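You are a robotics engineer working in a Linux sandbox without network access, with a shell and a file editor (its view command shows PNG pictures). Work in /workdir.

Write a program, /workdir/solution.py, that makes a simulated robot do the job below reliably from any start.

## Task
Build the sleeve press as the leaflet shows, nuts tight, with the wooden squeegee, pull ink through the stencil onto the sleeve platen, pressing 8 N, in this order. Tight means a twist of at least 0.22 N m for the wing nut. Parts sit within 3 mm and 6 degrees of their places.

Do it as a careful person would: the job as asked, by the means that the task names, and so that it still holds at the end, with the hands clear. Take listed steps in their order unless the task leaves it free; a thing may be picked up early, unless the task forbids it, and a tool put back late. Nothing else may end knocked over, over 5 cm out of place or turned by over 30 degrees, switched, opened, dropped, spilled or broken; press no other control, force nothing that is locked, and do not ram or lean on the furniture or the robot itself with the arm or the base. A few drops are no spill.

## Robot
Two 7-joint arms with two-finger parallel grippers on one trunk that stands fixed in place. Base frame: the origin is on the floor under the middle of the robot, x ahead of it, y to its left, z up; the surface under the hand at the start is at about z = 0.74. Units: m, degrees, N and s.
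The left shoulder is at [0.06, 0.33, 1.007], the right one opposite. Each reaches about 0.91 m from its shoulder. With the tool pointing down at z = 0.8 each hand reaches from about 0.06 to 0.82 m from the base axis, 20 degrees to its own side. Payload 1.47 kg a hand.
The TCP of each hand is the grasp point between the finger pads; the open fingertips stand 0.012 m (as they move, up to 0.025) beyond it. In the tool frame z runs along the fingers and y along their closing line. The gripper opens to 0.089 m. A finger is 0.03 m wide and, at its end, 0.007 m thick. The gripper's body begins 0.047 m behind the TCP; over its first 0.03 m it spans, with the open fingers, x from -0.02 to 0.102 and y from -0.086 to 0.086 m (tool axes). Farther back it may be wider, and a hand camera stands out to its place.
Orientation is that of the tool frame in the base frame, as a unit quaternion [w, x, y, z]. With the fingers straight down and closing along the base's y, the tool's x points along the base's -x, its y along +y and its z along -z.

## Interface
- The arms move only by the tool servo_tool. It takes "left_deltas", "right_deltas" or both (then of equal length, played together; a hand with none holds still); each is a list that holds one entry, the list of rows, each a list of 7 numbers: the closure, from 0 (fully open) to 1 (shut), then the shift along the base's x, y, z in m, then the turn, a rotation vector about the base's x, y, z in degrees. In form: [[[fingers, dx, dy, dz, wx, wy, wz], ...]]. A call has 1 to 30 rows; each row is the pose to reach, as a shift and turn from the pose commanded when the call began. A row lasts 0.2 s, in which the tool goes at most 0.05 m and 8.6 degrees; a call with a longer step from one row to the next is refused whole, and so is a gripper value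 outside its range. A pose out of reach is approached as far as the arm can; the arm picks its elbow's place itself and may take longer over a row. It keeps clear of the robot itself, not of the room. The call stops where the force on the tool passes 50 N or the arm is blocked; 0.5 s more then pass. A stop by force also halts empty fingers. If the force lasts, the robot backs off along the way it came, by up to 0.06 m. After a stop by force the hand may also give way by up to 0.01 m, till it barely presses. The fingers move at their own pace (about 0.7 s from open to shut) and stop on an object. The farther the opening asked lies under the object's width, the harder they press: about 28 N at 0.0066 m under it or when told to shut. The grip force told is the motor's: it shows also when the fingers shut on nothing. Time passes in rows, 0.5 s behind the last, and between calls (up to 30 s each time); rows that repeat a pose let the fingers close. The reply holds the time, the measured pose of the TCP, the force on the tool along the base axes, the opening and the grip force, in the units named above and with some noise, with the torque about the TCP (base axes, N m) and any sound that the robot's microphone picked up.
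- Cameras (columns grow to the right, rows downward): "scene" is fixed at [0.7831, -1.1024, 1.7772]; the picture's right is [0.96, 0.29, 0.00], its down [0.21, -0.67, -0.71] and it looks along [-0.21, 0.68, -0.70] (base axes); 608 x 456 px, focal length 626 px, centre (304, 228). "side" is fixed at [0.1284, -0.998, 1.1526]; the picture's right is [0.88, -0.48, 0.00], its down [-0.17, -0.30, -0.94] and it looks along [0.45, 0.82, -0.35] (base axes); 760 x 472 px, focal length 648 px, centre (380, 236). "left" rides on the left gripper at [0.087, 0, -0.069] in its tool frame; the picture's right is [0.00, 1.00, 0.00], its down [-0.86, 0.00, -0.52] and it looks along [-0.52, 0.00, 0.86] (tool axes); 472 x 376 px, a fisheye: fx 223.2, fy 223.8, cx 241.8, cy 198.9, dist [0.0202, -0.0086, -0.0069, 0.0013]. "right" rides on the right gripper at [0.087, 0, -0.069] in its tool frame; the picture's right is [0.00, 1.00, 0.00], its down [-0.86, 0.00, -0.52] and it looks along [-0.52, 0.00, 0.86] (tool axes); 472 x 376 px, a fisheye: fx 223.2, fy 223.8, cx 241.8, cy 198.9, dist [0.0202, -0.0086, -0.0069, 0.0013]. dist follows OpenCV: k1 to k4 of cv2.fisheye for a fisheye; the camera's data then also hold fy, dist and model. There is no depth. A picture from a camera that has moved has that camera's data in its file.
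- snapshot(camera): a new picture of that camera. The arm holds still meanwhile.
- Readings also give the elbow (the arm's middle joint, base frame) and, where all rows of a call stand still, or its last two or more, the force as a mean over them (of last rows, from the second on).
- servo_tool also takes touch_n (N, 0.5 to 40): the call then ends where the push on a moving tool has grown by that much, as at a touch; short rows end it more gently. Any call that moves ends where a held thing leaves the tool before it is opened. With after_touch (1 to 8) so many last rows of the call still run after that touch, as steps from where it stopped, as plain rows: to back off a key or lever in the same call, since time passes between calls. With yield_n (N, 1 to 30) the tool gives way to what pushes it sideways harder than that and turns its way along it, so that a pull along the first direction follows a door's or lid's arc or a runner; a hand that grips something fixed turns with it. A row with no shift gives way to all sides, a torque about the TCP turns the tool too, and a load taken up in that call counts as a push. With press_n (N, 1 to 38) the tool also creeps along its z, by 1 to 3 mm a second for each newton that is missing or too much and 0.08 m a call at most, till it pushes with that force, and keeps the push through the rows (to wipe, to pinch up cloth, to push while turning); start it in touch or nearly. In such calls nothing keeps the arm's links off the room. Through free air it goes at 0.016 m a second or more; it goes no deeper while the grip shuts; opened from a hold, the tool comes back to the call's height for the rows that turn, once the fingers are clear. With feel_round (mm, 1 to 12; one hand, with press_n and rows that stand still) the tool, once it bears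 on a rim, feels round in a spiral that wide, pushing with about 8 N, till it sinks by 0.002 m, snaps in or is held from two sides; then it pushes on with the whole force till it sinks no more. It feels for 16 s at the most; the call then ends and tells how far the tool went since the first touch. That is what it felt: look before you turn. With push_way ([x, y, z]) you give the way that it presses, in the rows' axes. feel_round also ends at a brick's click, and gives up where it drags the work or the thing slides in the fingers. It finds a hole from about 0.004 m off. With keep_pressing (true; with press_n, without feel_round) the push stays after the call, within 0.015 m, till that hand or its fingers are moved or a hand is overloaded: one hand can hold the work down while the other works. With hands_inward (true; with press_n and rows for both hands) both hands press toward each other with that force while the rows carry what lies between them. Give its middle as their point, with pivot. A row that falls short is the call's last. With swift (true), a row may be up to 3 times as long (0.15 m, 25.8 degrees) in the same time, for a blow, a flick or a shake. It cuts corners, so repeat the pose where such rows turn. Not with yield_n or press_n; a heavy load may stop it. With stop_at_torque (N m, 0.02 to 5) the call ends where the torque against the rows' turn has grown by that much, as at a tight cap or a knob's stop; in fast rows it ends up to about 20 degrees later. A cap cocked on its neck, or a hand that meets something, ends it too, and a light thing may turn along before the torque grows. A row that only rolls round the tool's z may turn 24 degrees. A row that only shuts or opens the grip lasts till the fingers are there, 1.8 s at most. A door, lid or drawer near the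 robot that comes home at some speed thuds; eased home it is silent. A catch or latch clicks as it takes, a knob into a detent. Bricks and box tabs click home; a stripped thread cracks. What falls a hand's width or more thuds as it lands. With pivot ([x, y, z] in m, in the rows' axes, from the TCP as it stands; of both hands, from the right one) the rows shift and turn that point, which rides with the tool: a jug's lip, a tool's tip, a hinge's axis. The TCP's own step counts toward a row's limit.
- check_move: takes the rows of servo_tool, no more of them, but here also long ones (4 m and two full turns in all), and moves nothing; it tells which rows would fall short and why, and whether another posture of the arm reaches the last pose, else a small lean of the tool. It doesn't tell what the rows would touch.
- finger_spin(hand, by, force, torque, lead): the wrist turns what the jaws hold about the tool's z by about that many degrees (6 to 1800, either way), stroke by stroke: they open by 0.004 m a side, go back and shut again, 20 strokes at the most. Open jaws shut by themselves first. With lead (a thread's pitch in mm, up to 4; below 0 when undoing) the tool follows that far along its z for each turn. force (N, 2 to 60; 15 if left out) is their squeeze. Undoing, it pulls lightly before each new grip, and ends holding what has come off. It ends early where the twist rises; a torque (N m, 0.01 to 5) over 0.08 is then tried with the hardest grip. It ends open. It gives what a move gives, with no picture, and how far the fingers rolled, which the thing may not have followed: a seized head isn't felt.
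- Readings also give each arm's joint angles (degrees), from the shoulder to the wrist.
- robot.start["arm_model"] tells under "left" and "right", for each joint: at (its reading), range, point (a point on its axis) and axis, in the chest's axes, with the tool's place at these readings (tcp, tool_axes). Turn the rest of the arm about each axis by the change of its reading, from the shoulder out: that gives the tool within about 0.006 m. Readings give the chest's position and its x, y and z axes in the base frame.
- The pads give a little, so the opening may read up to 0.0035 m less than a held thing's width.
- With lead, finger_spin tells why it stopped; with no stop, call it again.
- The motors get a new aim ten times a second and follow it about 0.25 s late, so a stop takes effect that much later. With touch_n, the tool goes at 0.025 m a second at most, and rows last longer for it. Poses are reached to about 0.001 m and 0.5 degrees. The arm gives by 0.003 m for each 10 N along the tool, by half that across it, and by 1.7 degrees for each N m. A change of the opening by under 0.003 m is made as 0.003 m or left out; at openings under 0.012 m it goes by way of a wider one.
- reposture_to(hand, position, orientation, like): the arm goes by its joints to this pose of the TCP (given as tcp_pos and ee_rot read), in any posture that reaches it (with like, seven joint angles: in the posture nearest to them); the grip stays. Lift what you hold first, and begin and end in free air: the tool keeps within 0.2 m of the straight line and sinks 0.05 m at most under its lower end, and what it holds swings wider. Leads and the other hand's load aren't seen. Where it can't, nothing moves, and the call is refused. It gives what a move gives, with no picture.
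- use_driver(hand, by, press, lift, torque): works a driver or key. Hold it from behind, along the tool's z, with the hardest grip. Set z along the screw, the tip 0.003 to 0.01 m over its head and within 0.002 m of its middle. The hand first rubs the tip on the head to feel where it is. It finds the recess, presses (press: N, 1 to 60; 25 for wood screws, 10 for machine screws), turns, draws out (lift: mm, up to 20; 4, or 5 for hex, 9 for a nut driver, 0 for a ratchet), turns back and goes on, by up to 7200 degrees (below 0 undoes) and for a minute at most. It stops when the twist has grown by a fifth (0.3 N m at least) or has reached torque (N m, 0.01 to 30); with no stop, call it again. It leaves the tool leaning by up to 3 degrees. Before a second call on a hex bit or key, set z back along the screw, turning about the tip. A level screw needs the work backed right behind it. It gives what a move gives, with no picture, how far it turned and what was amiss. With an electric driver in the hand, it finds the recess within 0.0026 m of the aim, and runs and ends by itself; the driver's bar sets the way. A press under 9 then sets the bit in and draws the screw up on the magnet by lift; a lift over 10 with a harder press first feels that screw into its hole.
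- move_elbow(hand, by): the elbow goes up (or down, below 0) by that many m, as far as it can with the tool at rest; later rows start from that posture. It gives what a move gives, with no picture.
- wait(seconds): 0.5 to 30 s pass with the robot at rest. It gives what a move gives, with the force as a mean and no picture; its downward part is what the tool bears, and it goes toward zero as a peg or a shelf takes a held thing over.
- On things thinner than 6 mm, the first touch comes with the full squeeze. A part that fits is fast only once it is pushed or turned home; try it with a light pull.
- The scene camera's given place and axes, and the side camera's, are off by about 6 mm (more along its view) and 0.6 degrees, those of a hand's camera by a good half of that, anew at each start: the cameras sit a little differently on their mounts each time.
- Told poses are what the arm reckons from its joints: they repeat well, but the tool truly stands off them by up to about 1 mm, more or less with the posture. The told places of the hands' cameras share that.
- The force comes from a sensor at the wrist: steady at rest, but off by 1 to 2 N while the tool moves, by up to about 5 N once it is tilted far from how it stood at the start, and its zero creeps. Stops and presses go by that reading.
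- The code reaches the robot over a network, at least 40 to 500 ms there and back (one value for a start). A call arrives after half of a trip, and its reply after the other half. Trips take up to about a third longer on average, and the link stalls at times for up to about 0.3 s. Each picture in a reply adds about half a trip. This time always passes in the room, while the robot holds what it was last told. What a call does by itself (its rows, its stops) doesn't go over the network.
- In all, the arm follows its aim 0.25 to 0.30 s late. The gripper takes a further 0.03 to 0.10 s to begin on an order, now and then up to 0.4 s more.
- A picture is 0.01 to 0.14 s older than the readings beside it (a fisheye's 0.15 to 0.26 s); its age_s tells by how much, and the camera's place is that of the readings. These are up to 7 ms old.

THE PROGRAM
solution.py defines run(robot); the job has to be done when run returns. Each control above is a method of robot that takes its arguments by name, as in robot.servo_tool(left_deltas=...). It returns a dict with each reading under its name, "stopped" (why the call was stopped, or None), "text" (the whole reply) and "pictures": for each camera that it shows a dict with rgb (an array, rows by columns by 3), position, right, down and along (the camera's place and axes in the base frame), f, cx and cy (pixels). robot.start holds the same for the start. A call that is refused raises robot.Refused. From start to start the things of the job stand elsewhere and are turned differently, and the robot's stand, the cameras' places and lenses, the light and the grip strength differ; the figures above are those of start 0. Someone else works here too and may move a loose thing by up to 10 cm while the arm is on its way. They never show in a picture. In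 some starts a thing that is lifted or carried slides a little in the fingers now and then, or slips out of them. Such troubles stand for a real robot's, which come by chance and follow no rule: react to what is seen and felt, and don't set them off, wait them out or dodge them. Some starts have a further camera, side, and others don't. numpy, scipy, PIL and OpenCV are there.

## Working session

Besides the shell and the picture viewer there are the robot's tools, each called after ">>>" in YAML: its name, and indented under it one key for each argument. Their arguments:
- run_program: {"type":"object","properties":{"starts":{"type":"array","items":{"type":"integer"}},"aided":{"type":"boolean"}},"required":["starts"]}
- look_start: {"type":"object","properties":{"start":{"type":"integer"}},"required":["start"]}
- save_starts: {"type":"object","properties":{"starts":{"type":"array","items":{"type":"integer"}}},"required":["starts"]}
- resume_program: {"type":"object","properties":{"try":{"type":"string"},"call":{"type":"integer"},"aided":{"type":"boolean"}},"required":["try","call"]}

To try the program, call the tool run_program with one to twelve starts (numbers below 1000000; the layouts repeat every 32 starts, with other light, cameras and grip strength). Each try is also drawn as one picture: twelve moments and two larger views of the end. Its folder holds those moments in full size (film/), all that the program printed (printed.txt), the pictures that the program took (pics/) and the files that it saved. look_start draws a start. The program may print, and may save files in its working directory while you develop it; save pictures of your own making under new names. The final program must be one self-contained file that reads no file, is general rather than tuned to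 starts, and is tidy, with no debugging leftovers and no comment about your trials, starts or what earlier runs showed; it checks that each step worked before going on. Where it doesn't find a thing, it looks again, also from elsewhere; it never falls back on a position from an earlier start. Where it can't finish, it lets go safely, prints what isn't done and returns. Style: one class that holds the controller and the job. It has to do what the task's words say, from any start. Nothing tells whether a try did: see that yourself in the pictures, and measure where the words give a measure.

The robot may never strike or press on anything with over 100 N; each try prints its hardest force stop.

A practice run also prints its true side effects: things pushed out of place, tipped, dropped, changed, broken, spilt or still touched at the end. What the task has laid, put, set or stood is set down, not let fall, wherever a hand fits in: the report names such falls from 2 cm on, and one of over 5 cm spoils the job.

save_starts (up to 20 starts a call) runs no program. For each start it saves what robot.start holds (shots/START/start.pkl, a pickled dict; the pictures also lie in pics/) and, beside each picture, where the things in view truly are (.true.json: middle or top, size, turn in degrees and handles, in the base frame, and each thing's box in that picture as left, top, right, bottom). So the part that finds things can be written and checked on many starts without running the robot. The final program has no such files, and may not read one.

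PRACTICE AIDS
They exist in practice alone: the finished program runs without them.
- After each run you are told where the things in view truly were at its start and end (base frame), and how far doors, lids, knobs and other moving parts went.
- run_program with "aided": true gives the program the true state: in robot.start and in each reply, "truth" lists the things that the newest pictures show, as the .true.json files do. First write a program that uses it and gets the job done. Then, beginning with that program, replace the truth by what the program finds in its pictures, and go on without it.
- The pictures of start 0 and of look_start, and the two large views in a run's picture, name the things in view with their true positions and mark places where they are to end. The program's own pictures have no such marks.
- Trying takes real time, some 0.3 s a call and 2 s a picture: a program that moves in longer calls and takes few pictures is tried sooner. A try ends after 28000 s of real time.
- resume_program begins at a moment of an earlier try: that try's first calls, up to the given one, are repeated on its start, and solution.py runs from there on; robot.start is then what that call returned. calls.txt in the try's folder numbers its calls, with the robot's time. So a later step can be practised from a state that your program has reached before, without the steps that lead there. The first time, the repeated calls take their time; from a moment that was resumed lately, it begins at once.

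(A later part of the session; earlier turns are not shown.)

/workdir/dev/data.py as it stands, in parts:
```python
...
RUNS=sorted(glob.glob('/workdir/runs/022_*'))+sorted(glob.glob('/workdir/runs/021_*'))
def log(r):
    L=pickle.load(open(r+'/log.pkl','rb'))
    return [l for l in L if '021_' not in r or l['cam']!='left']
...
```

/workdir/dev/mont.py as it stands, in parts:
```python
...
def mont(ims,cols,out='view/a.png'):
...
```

View /workdir/view/a.png

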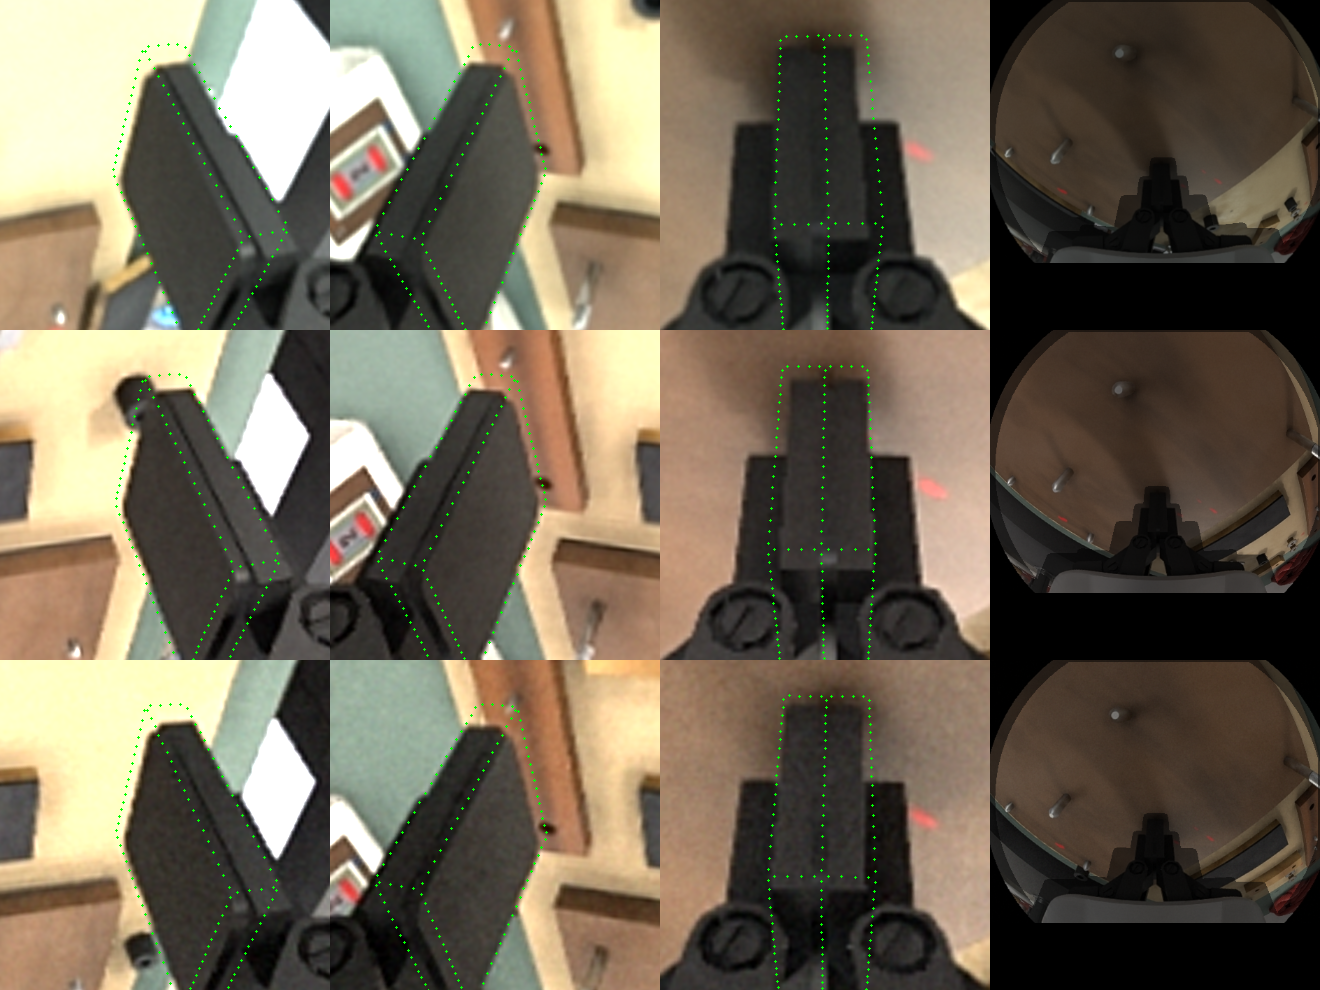

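```bash
cd /workdir; ls dev; cat dev/p1_geo.py
```

```text
cal.pkl
col.py
data.py
e1.py
e10.py
e11.py
e12.py
e13.py
e14.py
e2.py
e3.py
e4.py
e5.py
e6.py
e7.py
e8.py
e9.py
lib0.py
lib1.py
lib2.py
mk.py
mont.py
p1_geo.py
p2_model.py
p3_vis.py
summ.py
summ2.py
t1.py
t10.py
t2.py
t3.py
t4.py
t5.py
t6.py
t7.py
t8.py
t9.py
vis0.py
"""Builds the sleeve press from its loose parts and pulls one print with the squeegee.

Lengths are in mm, angles in degrees, forces in N. A pose is a 4 x 4 matrix. A part's own frame has its origin in
the middle of its underside, z up and x along its length. The press frame has its origin in the middle of the base's
top and x toward the studs.
"""
from types import SimpleNamespace

import cv2
import numpy as np
from scipy.spatial import ConvexHull
from scipy.spatial.transform import Rotation

UP = np.array([0., 0., 1.])
DOWN = np.diag([-1., 1., -1.])
inv = np.linalg.inv
norm = np.linalg.norm


# ---------------------------------------------------------------- geometry

def rot(vector):
    return Rotation.from_rotvec(vector, degrees=True).as_matrix()


def rotvec(matrix):
    return Rotation.from_matrix(matrix).as_rotvec(degrees=True)


def unit(v):
    return v / np.maximum(norm(v, axis=-1, keepdims=True), 1e-12)


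def wrap(angle, period=360):
    return (angle + period / 2) % period - period / 2


def angle_between(a, b):
    return np.degrees(np.arccos(np.clip(np.sum(unit(a) * unit(b), axis=-1), -1, 1)))


def bearing(v):
    return np.degrees(np.arctan2(v[..., 1], v[..., 0]))


def frame(place=(0, 0, 0), turn=(0, 0, 0)):
    """A pose from a position and a rotation (vector or matrix)."""
    pose = np.eye(4)
    pose[:3, :3] = turn if np.ndim(turn) == 2 else rot(turn)
    pose[:3, 3] = place
    return pose


def apply(pose, points):
    return np.asarray(points) @ pose[:3, :3].T + pose[:3, 3]


def shifted(pose, by):
    return frame(pose[:3, 3] + by, pose[:3, :3])


def turned_about(pose, point, turn):
    return frame(point, turn) @ frame(-np.asarray(point)) @ pose


def swing(start, end):
    """The shortest rotation that takes one direction to another."""
    axis = np.cross(start, end)
    return rot((unit(axis) if norm(axis) > 1e-9 else np.array([1., 0, 0])) * angle_between(start, end))


def tool_turn(azimuth, lean=0.):
    """Tool orientation with the camera's side toward azimuth; a positive lean raises the camera."""
    return rot([0, 0, azimuth + 180]) @ rot([0, lean, 0]) @ DOWN


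def twist_of(turn):
    """The azimuth that the camera's side has once the tool is swung to point straight down."""
    return bearing(swing(turn[:, 2], -UP) @ turn[:, 0])


def box(xs, ys, zs):
    return np.array([[x, y, z] for x in xs for y in ys for z in zs], float)


def lathe(profile, x=0., y=0., sides=32):
    """A convex solid of revolution from (radius, height) pairs."""
    angles = np.arange(sides) * 2 * np.pi / sides
    return np.array([[x + r * np.cos(a), y + r * np.sin(a), z] for r, z in profile for a in angles])


def slab(outline, thickness, side=1):
    """A convex plate in the x-z plane from (x, z) pairs, mirrored in x if side is -1."""
    return np.array([[side * x, y, z] for x, z in outline for y in (-thickness / 2, thickness / 2)], float)


def fingertip(opening):
    """How far the fingertips stand beyond the TCP."""
    return np.sqrt(51.1 ** 2 - (opening / 2 - 10) ** 2) - 25.6
```

```bash
cd /workdir; cat dev/p2_model.py dev/p3_vis.py
```

```text
# ---------------------------------------------------------------- models

class Shape:
    """A rigid thing made of coloured convex solids, with points along its edges for matching against pictures.

    A rim is the mouth of a hole: (x, y, z, radius, 1 if it faces up or -1 if it faces down).
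    """

    def __init__(self, pieces, rims=(), pitch=1.5):
        self.colours = [colour for colour, _ in pieces]
        self.solids = [solid for _, solid in pieces]
        self.points = np.vstack(self.solids)
        self.centre = (self.points.min(0) + self.points.max(0)) / 2
        self.radius = norm(self.points - self.centre, axis=1).max()
        self.faces, edges = [], []
        for solid in self.solids:
            hull = ConvexHull(solid)
            self.faces.append(np.unique(hull.equations.round(5), axis=0))
            for i, (corners, neighbours) in enumerate(zip(hull.simplices, hull.neighbors)):
                for k, j in enumerate(neighbours):
                    first, second = hull.equations[i, :3], hull.equations[j, :3]
                    if j > i and first @ second < 0.9999:
                        a, b = solid[np.delete(corners, k)]
                        count = max(1, round(norm(b - a) / pitch))
                        edges += [[a + (b - a) * (n + 0.5) / count, unit(b - a), first, second] for n in range(count)]
        creases = len(edges)
        for x, y, z, radius, facing in rims:
            for a in np.linspace(0, 2 * np.pi, 20, endpoint=False):
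                edges.append([[x + radius * np.cos(a), y + radius * np.sin(a), z], [-np.sin(a), np.cos(a), 0],
                              facing * UP, facing * UP])
        self.edge, self.tangent, self.first, self.second = np.array(edges).transpose(1, 0, 2)
        self.sharp = np.sum(self.first * self.second, axis=1) < 0.8
        self.sharp[creases:] = True

    def hides(self, points, eye):
        """Which of the points this shape hides from the eye; all in its own frame."""
        hidden = np.zeros(len(points), bool)
        for faces in self.faces:
            height = points @ faces[:, :3].T + faces[:, 3]
            rate = (eye - points) @ faces[:, :3].T
            crossing = -height / np.where(abs(rate) < 1e-9, 1e-9, rate)
            hidden |= np.where(rate < 0, crossing, 0).max(1).clip(0) < np.where(rate >= 0, crossing, 1).min(1)
        return hidden

    def visible_edges(self, eye):
        """The edge points seen from the eye, and which of them lie on an outline."""
        first = np.sum(self.first * (eye - self.edge), axis=1)
        second = np.sum(self.second * (eye - self.edge), axis=1)
        outline = first * second < 0
        index = np.flatnonzero(outline | (self.sharp & (first > 0) & (second > 0)))
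        index = index[~self.hides(self.edge[index] + 0.25 * unit(self.first[index] + self.second[index]), eye)]
        return index, outline[index]


def holes(xs, radius, bottom=None, top=None):
    return [(x, 0, z, radius, facing) for x in xs for z, facing in ((bottom, -1), (top, 1)) if z is not None]


STUDS = [(105, -105), (105, 105)]
PEGS = [(-110, -55), (-110, 55)]
WING = [(8, 3.5), (16, 6.5), (19, 13.5), (18, 20), (12.5, 20), (7.5, 9.5)]
CHEEK = [(9, 0), (29, 0), (29, 19), (19, 23), (9, 19)]

BASE = Shape([('walnut', box((-130, 130), (-140, 140), (-18, 0)))]
             + [('metal', lathe([(4, 0), (4, 42), (3, 44)], x, y, 16)) for x, y in STUDS]
             + [('metal', lathe([(4, 0), (4, 19), (2, 26)], x, 0, 16)) for x in (-45, 35)]
             + [('metal', lathe([(3.75, 0), (3.75, 6), (1.5, 12)], x, y, 16)) for x, y in PEGS], pitch=4)
SHAPES = {
    'spacer': Shape([('black', lathe([(10, 0), (10, 18)]))], holes([0], 4.5, 0, 18)),
    'rail': Shape([('redwood', box((-125, 125), (-19, 19), (0, 12)))]
                  + [('metal', lathe([(2.5, 12), (2.5, 19), (1.5, 21)], x, 0, 8)) for x in (-20, 20)],
                  holes([-105, 105], 5, 0, 12), pitch=3),
    'washer': Shape([('metal', lathe([(12, 0), (12, 3)]))], holes([0], 4.5, 0, 3)),
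    'nut': Shape([('metal', lathe([(8, 0), (8, 10)], sides=24))] + [('metal', slab(WING, 3, s)) for s in (1, -1)],
                 holes([0], 4, 0, 10), pitch=1.2),
    'fork': Shape([('yellow', box((-29, 29), (-8, 8), (0, 4)))] + [('yellow', slab(CHEEK, 16, s)) for s in (1, -1)],
                  holes([-20, 20], 3.5, 0)),
    'riser': Shape([('pine', box((-58, 58), (-18, 18), (0, 17)))], holes([-40, 40], 5, 0, 17), pitch=2.5),
    'platen': Shape([('pine', box((-75, 75), (-28, 28), (0, 9))), ('black', box((-75, 75), (-28, 28), (9, 12)))],
                    holes([-40, 40], 5, 0), pitch=3),
    'pad': Shape([('blue', lathe([(15, 0), (15, 30)])), ('metal', lathe([(3, 30), (3, 38), (1.2, 43)], sides=12))],
                 holes([0], 4, 0)),
    'screen': Shape([('metal', box((-100, 100), (s * 57, s * 75), (0, 18))) for s in (1, -1)]
                    + [('metal', box((s * 82, s * 100), (-75, 75), (0, 18))) for s in (1, -1)]
                    + [('metal', box((100, 118), (-7, 7), (9, 17)))], pitch=4),
    'squeegee': Shape([('yellow', box((-30, 30), (-4, 4), (0, 25))), ('walnut', box((-28, 28), (-11, 11), (25, 75)))],
                      pitch=2),
}


def gripper_boxes(opening):
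    """Boxes round the fingers, then round the rest of the hand, in the tool frame."""
    tip, half = fingertip(opening), opening / 2
    fingers, rest = [], []
    for s in (1, -1):
        fingers += [((-15.5, 15.5), (s * half, s * (half + 7)), (tip - 40, tip)),
                    ((-7.5, 7.5), (s * (half + 7), s * (half + 15)), (tip - 40, tip - 12))]
        rest += [((-15, 15), (s * max(half - 10, 0), s * (half + 24)), (tip - 60, tip - 36)),
                 ((-13, 13), (s * half, s * (half + 44)), (-95, tip - 58))]
    rest += [((-26, 26), (-53, 53), (-95, -47)), ((-39, 39), (-53, 53), (-200, -95)),
             ((-58, -34), (-19, 19), (-122, -86)), ((70, 114), (-20, 20), (-108, -62))]
    return fingers, rest


# ---------------------------------------------------------------- pictures

class View:
    """One picture with its camera. `told` is the camera's pose as the robot tells it, `pose` the corrected one."""

    def __init__(self, picture, mount=np.eye(4), opening=None):
        axes = Rotation.from_matrix(np.transpose([picture['right'], picture['down'], picture['along']]))
        self.told = frame(np.array(picture['position']) * 1000, axes.as_matrix())
        self.pose = self.told @ mount
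        self.focal = np.array([picture['f'], picture.get('fy', picture['f'])])
        self.middle = np.array([picture['cx'], picture['cy']]) - 0.5
        self.fisheye = picture.get('dist')
        self.image = np.asarray(picture['rgb'], np.float32)
        self.usable = np.zeros(self.image.shape[:2], np.uint8)
        self.usable[3:-3, 3:-3] = 1
        if self.fisheye is not None:
            rows, columns = np.indices(self.usable.shape)
            self.usable[np.hypot(columns - self.middle[0], rows - self.middle[1]) > 1.05 * self.focal[0]] = 0
        self.evidence = {}

    @property
    def eye(self):
        return self.pose[:3, 3]

    def project(self, points, pose=None):
        pose = self.pose if pose is None else pose
        ray = (points - pose[:3, 3]) @ pose[:3, :3]
        if self.fisheye is None:
            return ray[..., :2] / np.maximum(ray[..., 2:], 1) * self.focal + self.middle
        across = np.hypot(ray[..., 0], ray[..., 1]) + 1e-9
        angle = np.arctan2(across, ray[..., 2]).clip(0, 1.5)
        bent = angle * np.polyval([*self.fisheye[::-1], 1], angle ** 2)
        return ray[..., :2] * (bent / across)[..., None] * self.focal + self.middle

    def blank(self, points, margin):
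        """Leaves out the part of the picture that a convex thing covers."""
        outline = cv2.convexHull(self.project(points).round().astype(np.int32))
        cv2.fillConvexPoly(self.usable, outline, 0)
        cv2.polylines(self.usable, [outline], True, 0, 2 * margin + 1)


def sample(image, pixels):
    """The image's values at any array of pixel positions; 0 outside it."""
    shape = pixels.shape[:-1]
    if not pixels.size:
        return np.zeros(shape + image.shape[2:], image.dtype)
    grid = pixels.reshape(shape[0], -1, 2).astype(np.float32)
    return cv2.remap(image, grid, None, cv2.INTER_LINEAR).reshape(shape + image.shape[2:])


def match_edges(shape, pose, view, reach, others=()):
    """Pairs the shape's visible edge points with the picture's edges within `reach` pixels of them."""
    index, outline = shape.visible_edges(apply(inv(pose), view.eye))
    points = apply(pose, shape.edge[index])
    pixels = view.project(points)
    keep = sample(view.usable, pixels) > 0
    for other, other_pose in others:
        back = inv(other_pose)
        keep &= ~other.hides(apply(back, points + 0.5 * unit(view.eye - points)), apply(back, view.eye))
    index, points, pixels = index[keep], points[keep], pixels[keep]
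    along = unit(view.project(points + 0.1 * shape.tangent[index] @ pose[:3, :3].T) - pixels)
    across = along[:, ::-1] * [1, -1]
    steps = np.arange(-reach - 1, reach + 1.1, 0.5)
    line = pixels[:, None] + across[:, None] * steps[:, None]
    values = sum(sample(view.image, line + k * along[:, None]) for k in (-1, 0, 1)) / 3
    slope = norm(values[:, 3:] + values[:, 2:-1] - values[:, 1:-2] - values[:, :-3], axis=2) / 2
    steps = (steps[3:] + steps[:-3]) / 2
    peak = (slope[:, 1:-1] >= slope[:, 2:]) & (slope[:, 1:-1] > slope[:, :-2])
    merit = peak * np.sqrt(slope[:, 1:-1]) * np.exp(-0.5 * (steps[1:-1] / reach) ** 2)
    best, rows = merit.argmax(1) + 1, np.arange(len(index))
    before, at, after = (slope[rows, best + k] for k in (-1, 0, 1))
    offset = steps[best] + 0.25 * (before - after) / np.minimum(before - 2 * at + after, -1e-6)
    weight = np.clip(at / 15, 0, 1) * peak[rows, best - 1]
    return SimpleNamespace(view=view, points=shape.edge[index], across=across, offset=offset, weight=weight,
                           found=pixels + across * offset[:, None], outline=outline[keep])


def misfit(match, pose, camera=None):
    return np.sum((match.view.project(apply(pose, match.points), camera) - match.found) * match.across, axis=1)


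def robust_step(errors, values, weights, spread, scale):
    """One Gauss-Newton step on `values` that is little swayed by errors over `scale`; `spread` is their prior."""
    start = errors(values)
    slopes = np.stack([(errors(values + 0.01 * e) - start) / 0.01 for e in np.eye(len(values))], axis=1)
    stiffness = 1 / np.square(spread)
    step = np.zeros(len(values))
    for _ in range(4):
        trust = weights / (1 + ((start + slopes @ step) / scale) ** 2)
        step = -np.linalg.solve(slopes.T @ (slopes * trust[:, None]) + np.diag(stiffness),
                                slopes.T @ (trust * start) + stiffness * values)
    return values + step


def edge_support(matches):
    """The share of the outline that has a clear edge right on it in the pictures."""
    hits = np.concatenate([(m.weight * np.exp(-0.5 * (m.offset / 0.7) ** 2))[m.outline] for m in matches])
    return hits.sum() / max(len(hits), 20)


def refine(shape, pose, views, spread=(5, 5, 2, 10, 10, 10), reaches=(4, 3, 2, 2, 1.5), others=()):
    """Moves a shape until its edges lie on those of the pictures. Returns its pose and its edge support."""
    centre = apply(pose, shape.centre)

    def moved(v):
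        return shifted(turned_about(pose, centre, v[3:]), v[:3])

    values = np.zeros(6)
    for reach in reaches:
        matches = [match_edges(shape, moved(values), view, reach, others) for view in views]
        values = robust_step(lambda v: np.concatenate([misfit(m, moved(v)) for m in matches]), values,
                             np.concatenate([m.weight for m in matches]), spread, reach / 4)
    return moved(values), edge_support(matches)


def calibrate(views, base, mount, height_spread, reaches):
    """Finds how a hand camera really sits on its mount, together with the base's pose, from pictures of the base."""
    def unpack(v):
        return mount @ frame(v[:3], v[3:6]), shifted(turned_about(base, base[:3, 3], v[9] * UP), v[6:9])

    def errors(v):
        new_mount, new_base = unpack(v)
        return np.concatenate([misfit(m, new_base, m.view.told @ new_mount) for m in matches])

    values = np.zeros(10)
    for reach in reaches:
        matches = [match_edges(BASE, unpack(values)[1], view, reach) for view in views]
        values = robust_step(errors, values, np.concatenate([m.weight for m in matches]),
                             [4, 4, 4, 0.5, 0.5, 0.5, 20, 20, height_spread, 5], reach / 4)
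        for view in views:
            view.pose = view.told @ unpack(values)[0]
    return (*unpack(values), edge_support(matches))
```

```bash
cd /workdir; cat dev/mk.py dev/data.py dev/mont.py dev/col.py
```

```text
import glob
exec(''.join(open(f).read() for f in sorted(glob.glob('/workdir/dev/p[1-4]_*.py'))))
from data import *
def toolpose(r,h):
    w,x,y,z=r[h+'_ee_rot']; return frame(np.array(r[h+'_tcp_pos'])*1e3,Rotation.from_quat([x,y,z,w]).as_matrix())
def lattice(ranges,pitch):
    g=np.stack(np.meshgrid(*[np.linspace(a,b,int(abs(b-a)//pitch)+2) for a,b in ranges],indexing='ij'),-1); m=np.ones(g.shape[:3],bool); m[1:-1,1:-1,1:-1]=0
    return g[m]
def mkview(l,mount=np.eye(4)):
    v=View(l['pic'],mount); v.tag=l['tag']; v.truth=l['r'].get('truth'); v.h=l['cam']
    if l['cam'] in('left','right'):
        T=toolpose(l['r'],l['cam']); f,r=gripper_boxes(l['r'][l['cam']+'_width']*1e3); v.tool=T
        for b in f+r[:5]: v.blank(apply(T,lattice(b,12)),4)
    return v
def crop(v,c,size,px=240,objs=(),gain=1.0,img=None):
    eye=v.eye; z=unit(c-eye); x=unit(np.cross(v.pose[:3,1],z)); y=np.cross(z,x)
    g=(np.arange(px)-px/2+.5)*size/px
    P=c+g[None,:,None]*x+g[:,None,None]*y
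    im=cv2.remap(v.image if img is None else img,v.project(P).astype('float32'),None,cv2.INTER_CUBIC)[...,::-1]
    im=(im*gain).clip(0,255).astype('uint8').copy()
    for S,T in objs:
        i,s=S.visible_edges(apply(inv(T),eye)); Q=apply(T,S.edge[i])-eye
        Q=Q/(Q@z)[:,None]*norm(c-eye)
        for a,b in zip(Q@x,Q@y): cv2.circle(im,(int((a*px/size+px/2)),int((b*px/size+px/2))),0 if px<300 else 1,(0,255,0),-1)
    return im
import sys,glob,pickle,os; sys.path.insert(0,'/workdir/dev')
import numpy as np,cv2
from mont import mont
RUNS=sorted(glob.glob('/workdir/runs/022_*'))+sorted(glob.glob('/workdir/runs/021_*'))
def log(r):
    L=pickle.load(open(r+'/log.pkl','rb'))
    return [l for l in L if '021_' not in r or l['cam']!='left']
def basepos(L):
    for l in L:
        for t in l['r']['truth']:
            if t['name']=='press base': return np.array([*t['centre'][:2],0.77])*1e3
import cv2,numpy as np,glob,sys
def mont(ims,cols,out='view/a.png'):
    h=max(i.shape[0] for i in ims); w=max(i.shape[1] for i in ims)
    rows=(len(ims)+cols-1)//cols
    o=np.zeros((h*rows,w*cols,3),'uint8')
    for k,i in enumerate(ims):
        if i.ndim==2: i=np.dstack([i]*3)
        o[k//cols*h:k//cols*h+i.shape[0],k%cols*w:k%cols*w+i.shape[1]]=i
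    cv2.imwrite('/workdir/'+out,o)
import pickle
OPEN=88.8
SHOULDER={'left':np.array([60.,330,1007]),'right':np.array([60.,-330,1007])}
SIDE={'left':1,'right':-1}
CAMERA=np.array([87.,0,-69])
class C:
    def __init__(s,robot): s.robot=robot; s.state=dict(robot.start); s.opening={'left':OPEN,'right':OPEN}; s.log=[]; s.miss=[]
    def pose(s,h):
        w,x,y,z=s.state[h+'_ee_rot']; return frame(np.array(s.state[h+'_tcp_pos'])*1e3,Rotation.from_quat([x,y,z,w]).as_matrix())
    def play(s,h,poses,**o):
        o0=s.pose(h)
        for i in range(0,len(poses),30):
            ch=poses[i:i+30]
            rows=[[1-s.opening[h]/OPEN,*((p[:3,3]-o0[:3,3])/1e3),*rotvec(p[:3,:3]@o0[:3,:3].T)] for p in ch]
            r=s.robot.servo_tool(**{h+'_deltas':[rows]},**o); s.state.update(r); o0=ch[-1]
            if r['stopped']: break
        return r
    def roll(s,h,T): return wrap(bearing(T[:3,3]-SHOULDER[h])-twist_of(T[:3,:3]))
    def go(s,h,T,hold=2,step=45):
        A=s.pose(h); a0,a1=twist_of(A[:3,:3]),twist_of(T[:3,:3])
        q7=-SIDE[h]*s.state[h+'_joint angles'][6]; db=wrap(bearing(T[:3,3]-SHOULDER[h])-bearing(A[:3,3]-SHOULDER[h]))
        d=wrap(a1-a0); q=q7+db-d; d+=q-wrap(q)
        n=int(np.ceil(max(norm(T[:3,3]-A[:3,3])/step,(abs(d)+angle_between(A[:3,2],T[:3,2]))/8.2,1)))
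        P=[frame(A[:3,3]*(1-u)+T[:3,3]*u,swing(-UP,A[:3,2]*(1-u)+T[:3,2]*u)@tool_turn(a0+d*u)) for u in np.arange(1,n+1)/n]
        r=s.play(h,P+[T]*hold); B=s.pose(h)
        if r['stopped'] or norm(B[:3,3]-T[:3,3])>3 or norm(rotvec(B[:3,:3]@T[:3,:3].T))>2: s.miss.append((h,r['stopped'],T[:3,3].round(),s.state[h+'_joint angles']))
    def snap(s,c,tag,h=None):
        r=s.robot.snapshot(camera=c); s.state.update(r); p=dict(r['pictures'][c])
        s.log.append(dict(pic=p,cam=c,tag=tag,r={k:v for k,v in s.state.items() if k not in('pictures','arm_model')}))
    def cam(s,h,p,az,tag):
        R=tool_turn(az); s.go(h,frame(np.array(p)-R@CAMERA,R)); s.snap(h,tag)
def run(robot):
    s=C(robot)
    for h in SIDE: s.cam(h,[470,SIDE[h]*300,1100],SIDE[h]*90,'over')
    s.snap('scene','over')
    T={}
    for l in s.log:
        for t in l['r']['truth']: T[(t['name'],round(t['centre'][0],2),round(t['centre'][1],2))]=t
    T=list(T.values()); b=np.array([t for t in T if t['name']=='press base'][0]['centre'])*1e3; b[2]=770
    park=lambda h: s.go(h,frame([330,SIDE[h]*470,1080],tool_turn(SIDE[h]*45)),hold=0)
    park('left')
    for h in('right','left'):
        g=SIDE[h]
        for y in(480,330,180): s.cam(h,b+[0,g*y,230],g*90,'survey')
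        p=b+[0,0,130]; d=SHOULDER[h]-p; d[2]=0; p=p+unit(d)*max(norm(d)-610,0)
        s.go(h,frame(p,s.pose(h)[:3,:3])); a=twist_of(s.pose(h)[:3,:3])-g*s.state[h+'_joint angles'][6]
        for q in np.array([-135,-45,45,135])*g: s.go(h,frame(p,tool_turn(a-q))); s.snap(h,'spin')
        s.opening[h]=0; R=tool_turn(bearing(-d)); p=b+[-20,g*75,0]
        s.go(h,frame(p+[0,0,80],R)); s.go(h,frame(p+[0,0,36],R)); A=s.pose(h)
        r=s.play(h,[shifted(A,-UP*k) for k in range(1,20)],touch_n=2); s.snap(h,'touch')
        s.go(h,frame(p+[0,0,130],R),hold=0); s.opening[h]=OPEN
        seen=[]
        for t in sorted(T,key=lambda t:t['centre'][1]*g):
            c=np.array(t['centre'])*1e3
            if t['name'].split()[-1] not in('spacer','washer','rail','riser','platen','screen','nut','pad','fork','squeegee') or (c[1]-b[1])*g<0 or any(n==t['name'] and norm(c-e)<15 for n,e in seen): continue
            seen.append((t['name'],c))
            az=bearing(c-SHOULDER[h]); R=tool_turn(az); H=190 if max(t['size'])>0.07 else 135
            for x,y in((-10,60),(-10,-60),(65,0)):
                p=c+R@[x,y,-H]; p[2]=max(p[2],935 if h=='left' else 0); s.cam(h,p,az,(t['name'],len(seen)))
        s.go(h,shifted(s.pose(h),UP*100),hold=0); park(h)
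    pickle.dump(s.log,open('log.pkl','wb'))
    print(len(s.miss),s.miss[:1])
```

View /workdir/start0/pics/000_scene.png

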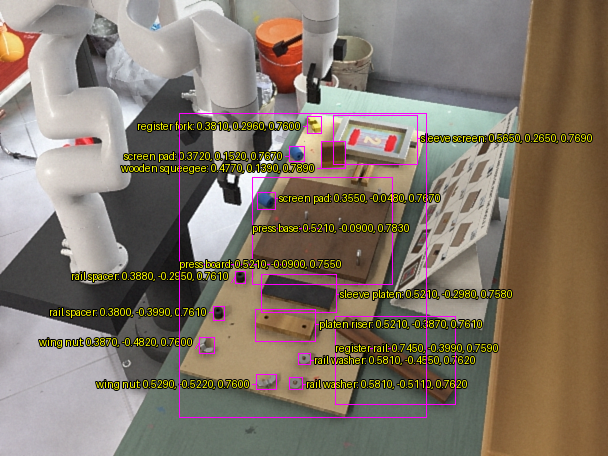

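```bash
cd /workdir/dev; cat > t11.py <<'E'
from mk import *
L=log(RUNS[0]); print([ (l['cam'],l['tag']) for l in L][:30])
for t in L[2]['r']['truth']: print({k:(np.round(v,3).tolist() if isinstance(v,list) else v) for k,v in t.items() if k not in('box',)})
ims=[]
for r in RUNS[:3]:
    L=log(r); ims+=[np.asarray(l['pic']['rgb'])[...,::-1] for l in L if l['tag'] in('over','survey') and l['cam']!='scene'][:4]
mont(ims,4)
E
python t11.py | cut -c1-260
```

```text
[('left', 'over'), ('right', 'over'), ('scene', 'over'), ('right', 'survey'), ('right', 'survey'), ('right', 'survey'), ('right', 'spin'), ('right', 'spin'), ('right', 'spin'), ('right', 'spin'), ('right', 'touch'), ('right', ('screen pad', 1)), ('right', ('sc
{'name': 'rail spacer', 'centre': [0.375, -0.327, 0.761], 'size': [0.02, 0.02, 0.018], 'yaw': 94.0, 'tilt': 0, 'foot_top_z': [0.752, 0.77]}
{'name': 'rail washer', 'centre': [0.581, -0.305, 0.762], 'size': [0.024, 0.024, 0.003], 'yaw': -90.0, 'tilt': 0, 'foot_top_z': [0.761, 0.764]}
{'name': 'rail spacer', 'centre': [0.406, -0.13, 0.761], 'size': [0.02, 0.02, 0.018], 'yaw': -76.0, 'tilt': 0, 'foot_top_z': [0.752, 0.77]}
{'name': 'rail washer', 'centre': [0.581, -0.361, 0.762], 'size': [0.024, 0.024, 0.003], 'yaw': -90.0, 'tilt': 0, 'foot_top_z': [0.761, 0.764]}
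{'name': 'register rail', 'centre': [0.646, -0.245, 0.762], 'size': [0.25, 0.038, 0.021], 'yaw': -90.0, 'tilt': 0, 'foot_top_z': [0.752, 0.773]}
{'name': 'platen riser', 'centre': [0.489, -0.247, 0.761], 'size': [0.036, 0.116, 0.017], 'yaw': -110.0, 'tilt': 0, 'foot_top_z': [0.752, 0.769]}
{'name': 'sleeve platen', 'centre': [0.521, -0.148, 0.758], 'size': [0.056, 0.15, 0.012], 'yaw': -90.0, 'tilt': 0, 'foot_top_z': [0.752, 0.764]}
{'name': 'sleeve screen', 'centre': [0.565, 0.415, 0.769], 'size': [0.15, 0.218, 0.018], 'yaw': -90.0, 'tilt': 0, 'foot_top_z': [0.76, 0.778]}
{'name': 'wing nut', 'centre': [0.419, -0.342, 0.76], 'size': [0.038, 0.016, 0.02], 'yaw': 111.0, 'tilt': 90, 'foot_top_z': [0.752, 0.768]}
{'name': 'screen pad', 'centre': [0.359, 0.041, 0.767], 'size': [0.03, 0.03, 0.043], 'yaw': -166.0, 'tilt': 90, 'foot_top_z': [0.752, 0.782]}
{'name': 'wing nut', 'centre': [0.387, -0.266, 0.76], 'size': [0.038, 0.016, 0.02], 'yaw': 29.0, 'tilt': 90, 'foot_top_z': [0.752, 0.768]}
{'name': 'screen pad', 'centre': [0.504, 0.242, 0.767], 'size': [0.03, 0.03, 0.043], 'yaw': 147.0, 'tilt': 90, 'foot_top_z': [0.752, 0.782]}
{'name': 'register fork', 'centre': [0.4, 0.393, 0.76], 'size': [0.058, 0.016, 0.023], 'yaw': -143.0, 'tilt': 90, 'foot_top_z': [0.752, 0.768]}
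{'name': 'wooden squeegee', 'centre': [0.363, 0.289, 0.789], 'size': [0.06, 0.022, 0.075], 'yaw': -140.0, 'tilt': 0, 'foot_top_z': [0.752, 0.827]}
{'name': 'press base', 'centre': [0.521, 0.06, 0.783], 'size': [0.28, 0.26, 0.062], 'yaw': -90.0, 'tilt': 0, 'foot_top_z': [0.752, 0.814]}
{'name': 'press board', 'centre': [0.521, 0.06, 0.755], 'size': [0.9, 0.33, 0.031], 'yaw': -90.0, 'tilt': 0, 'foot_top_z': [0.74, 0.771]}
```

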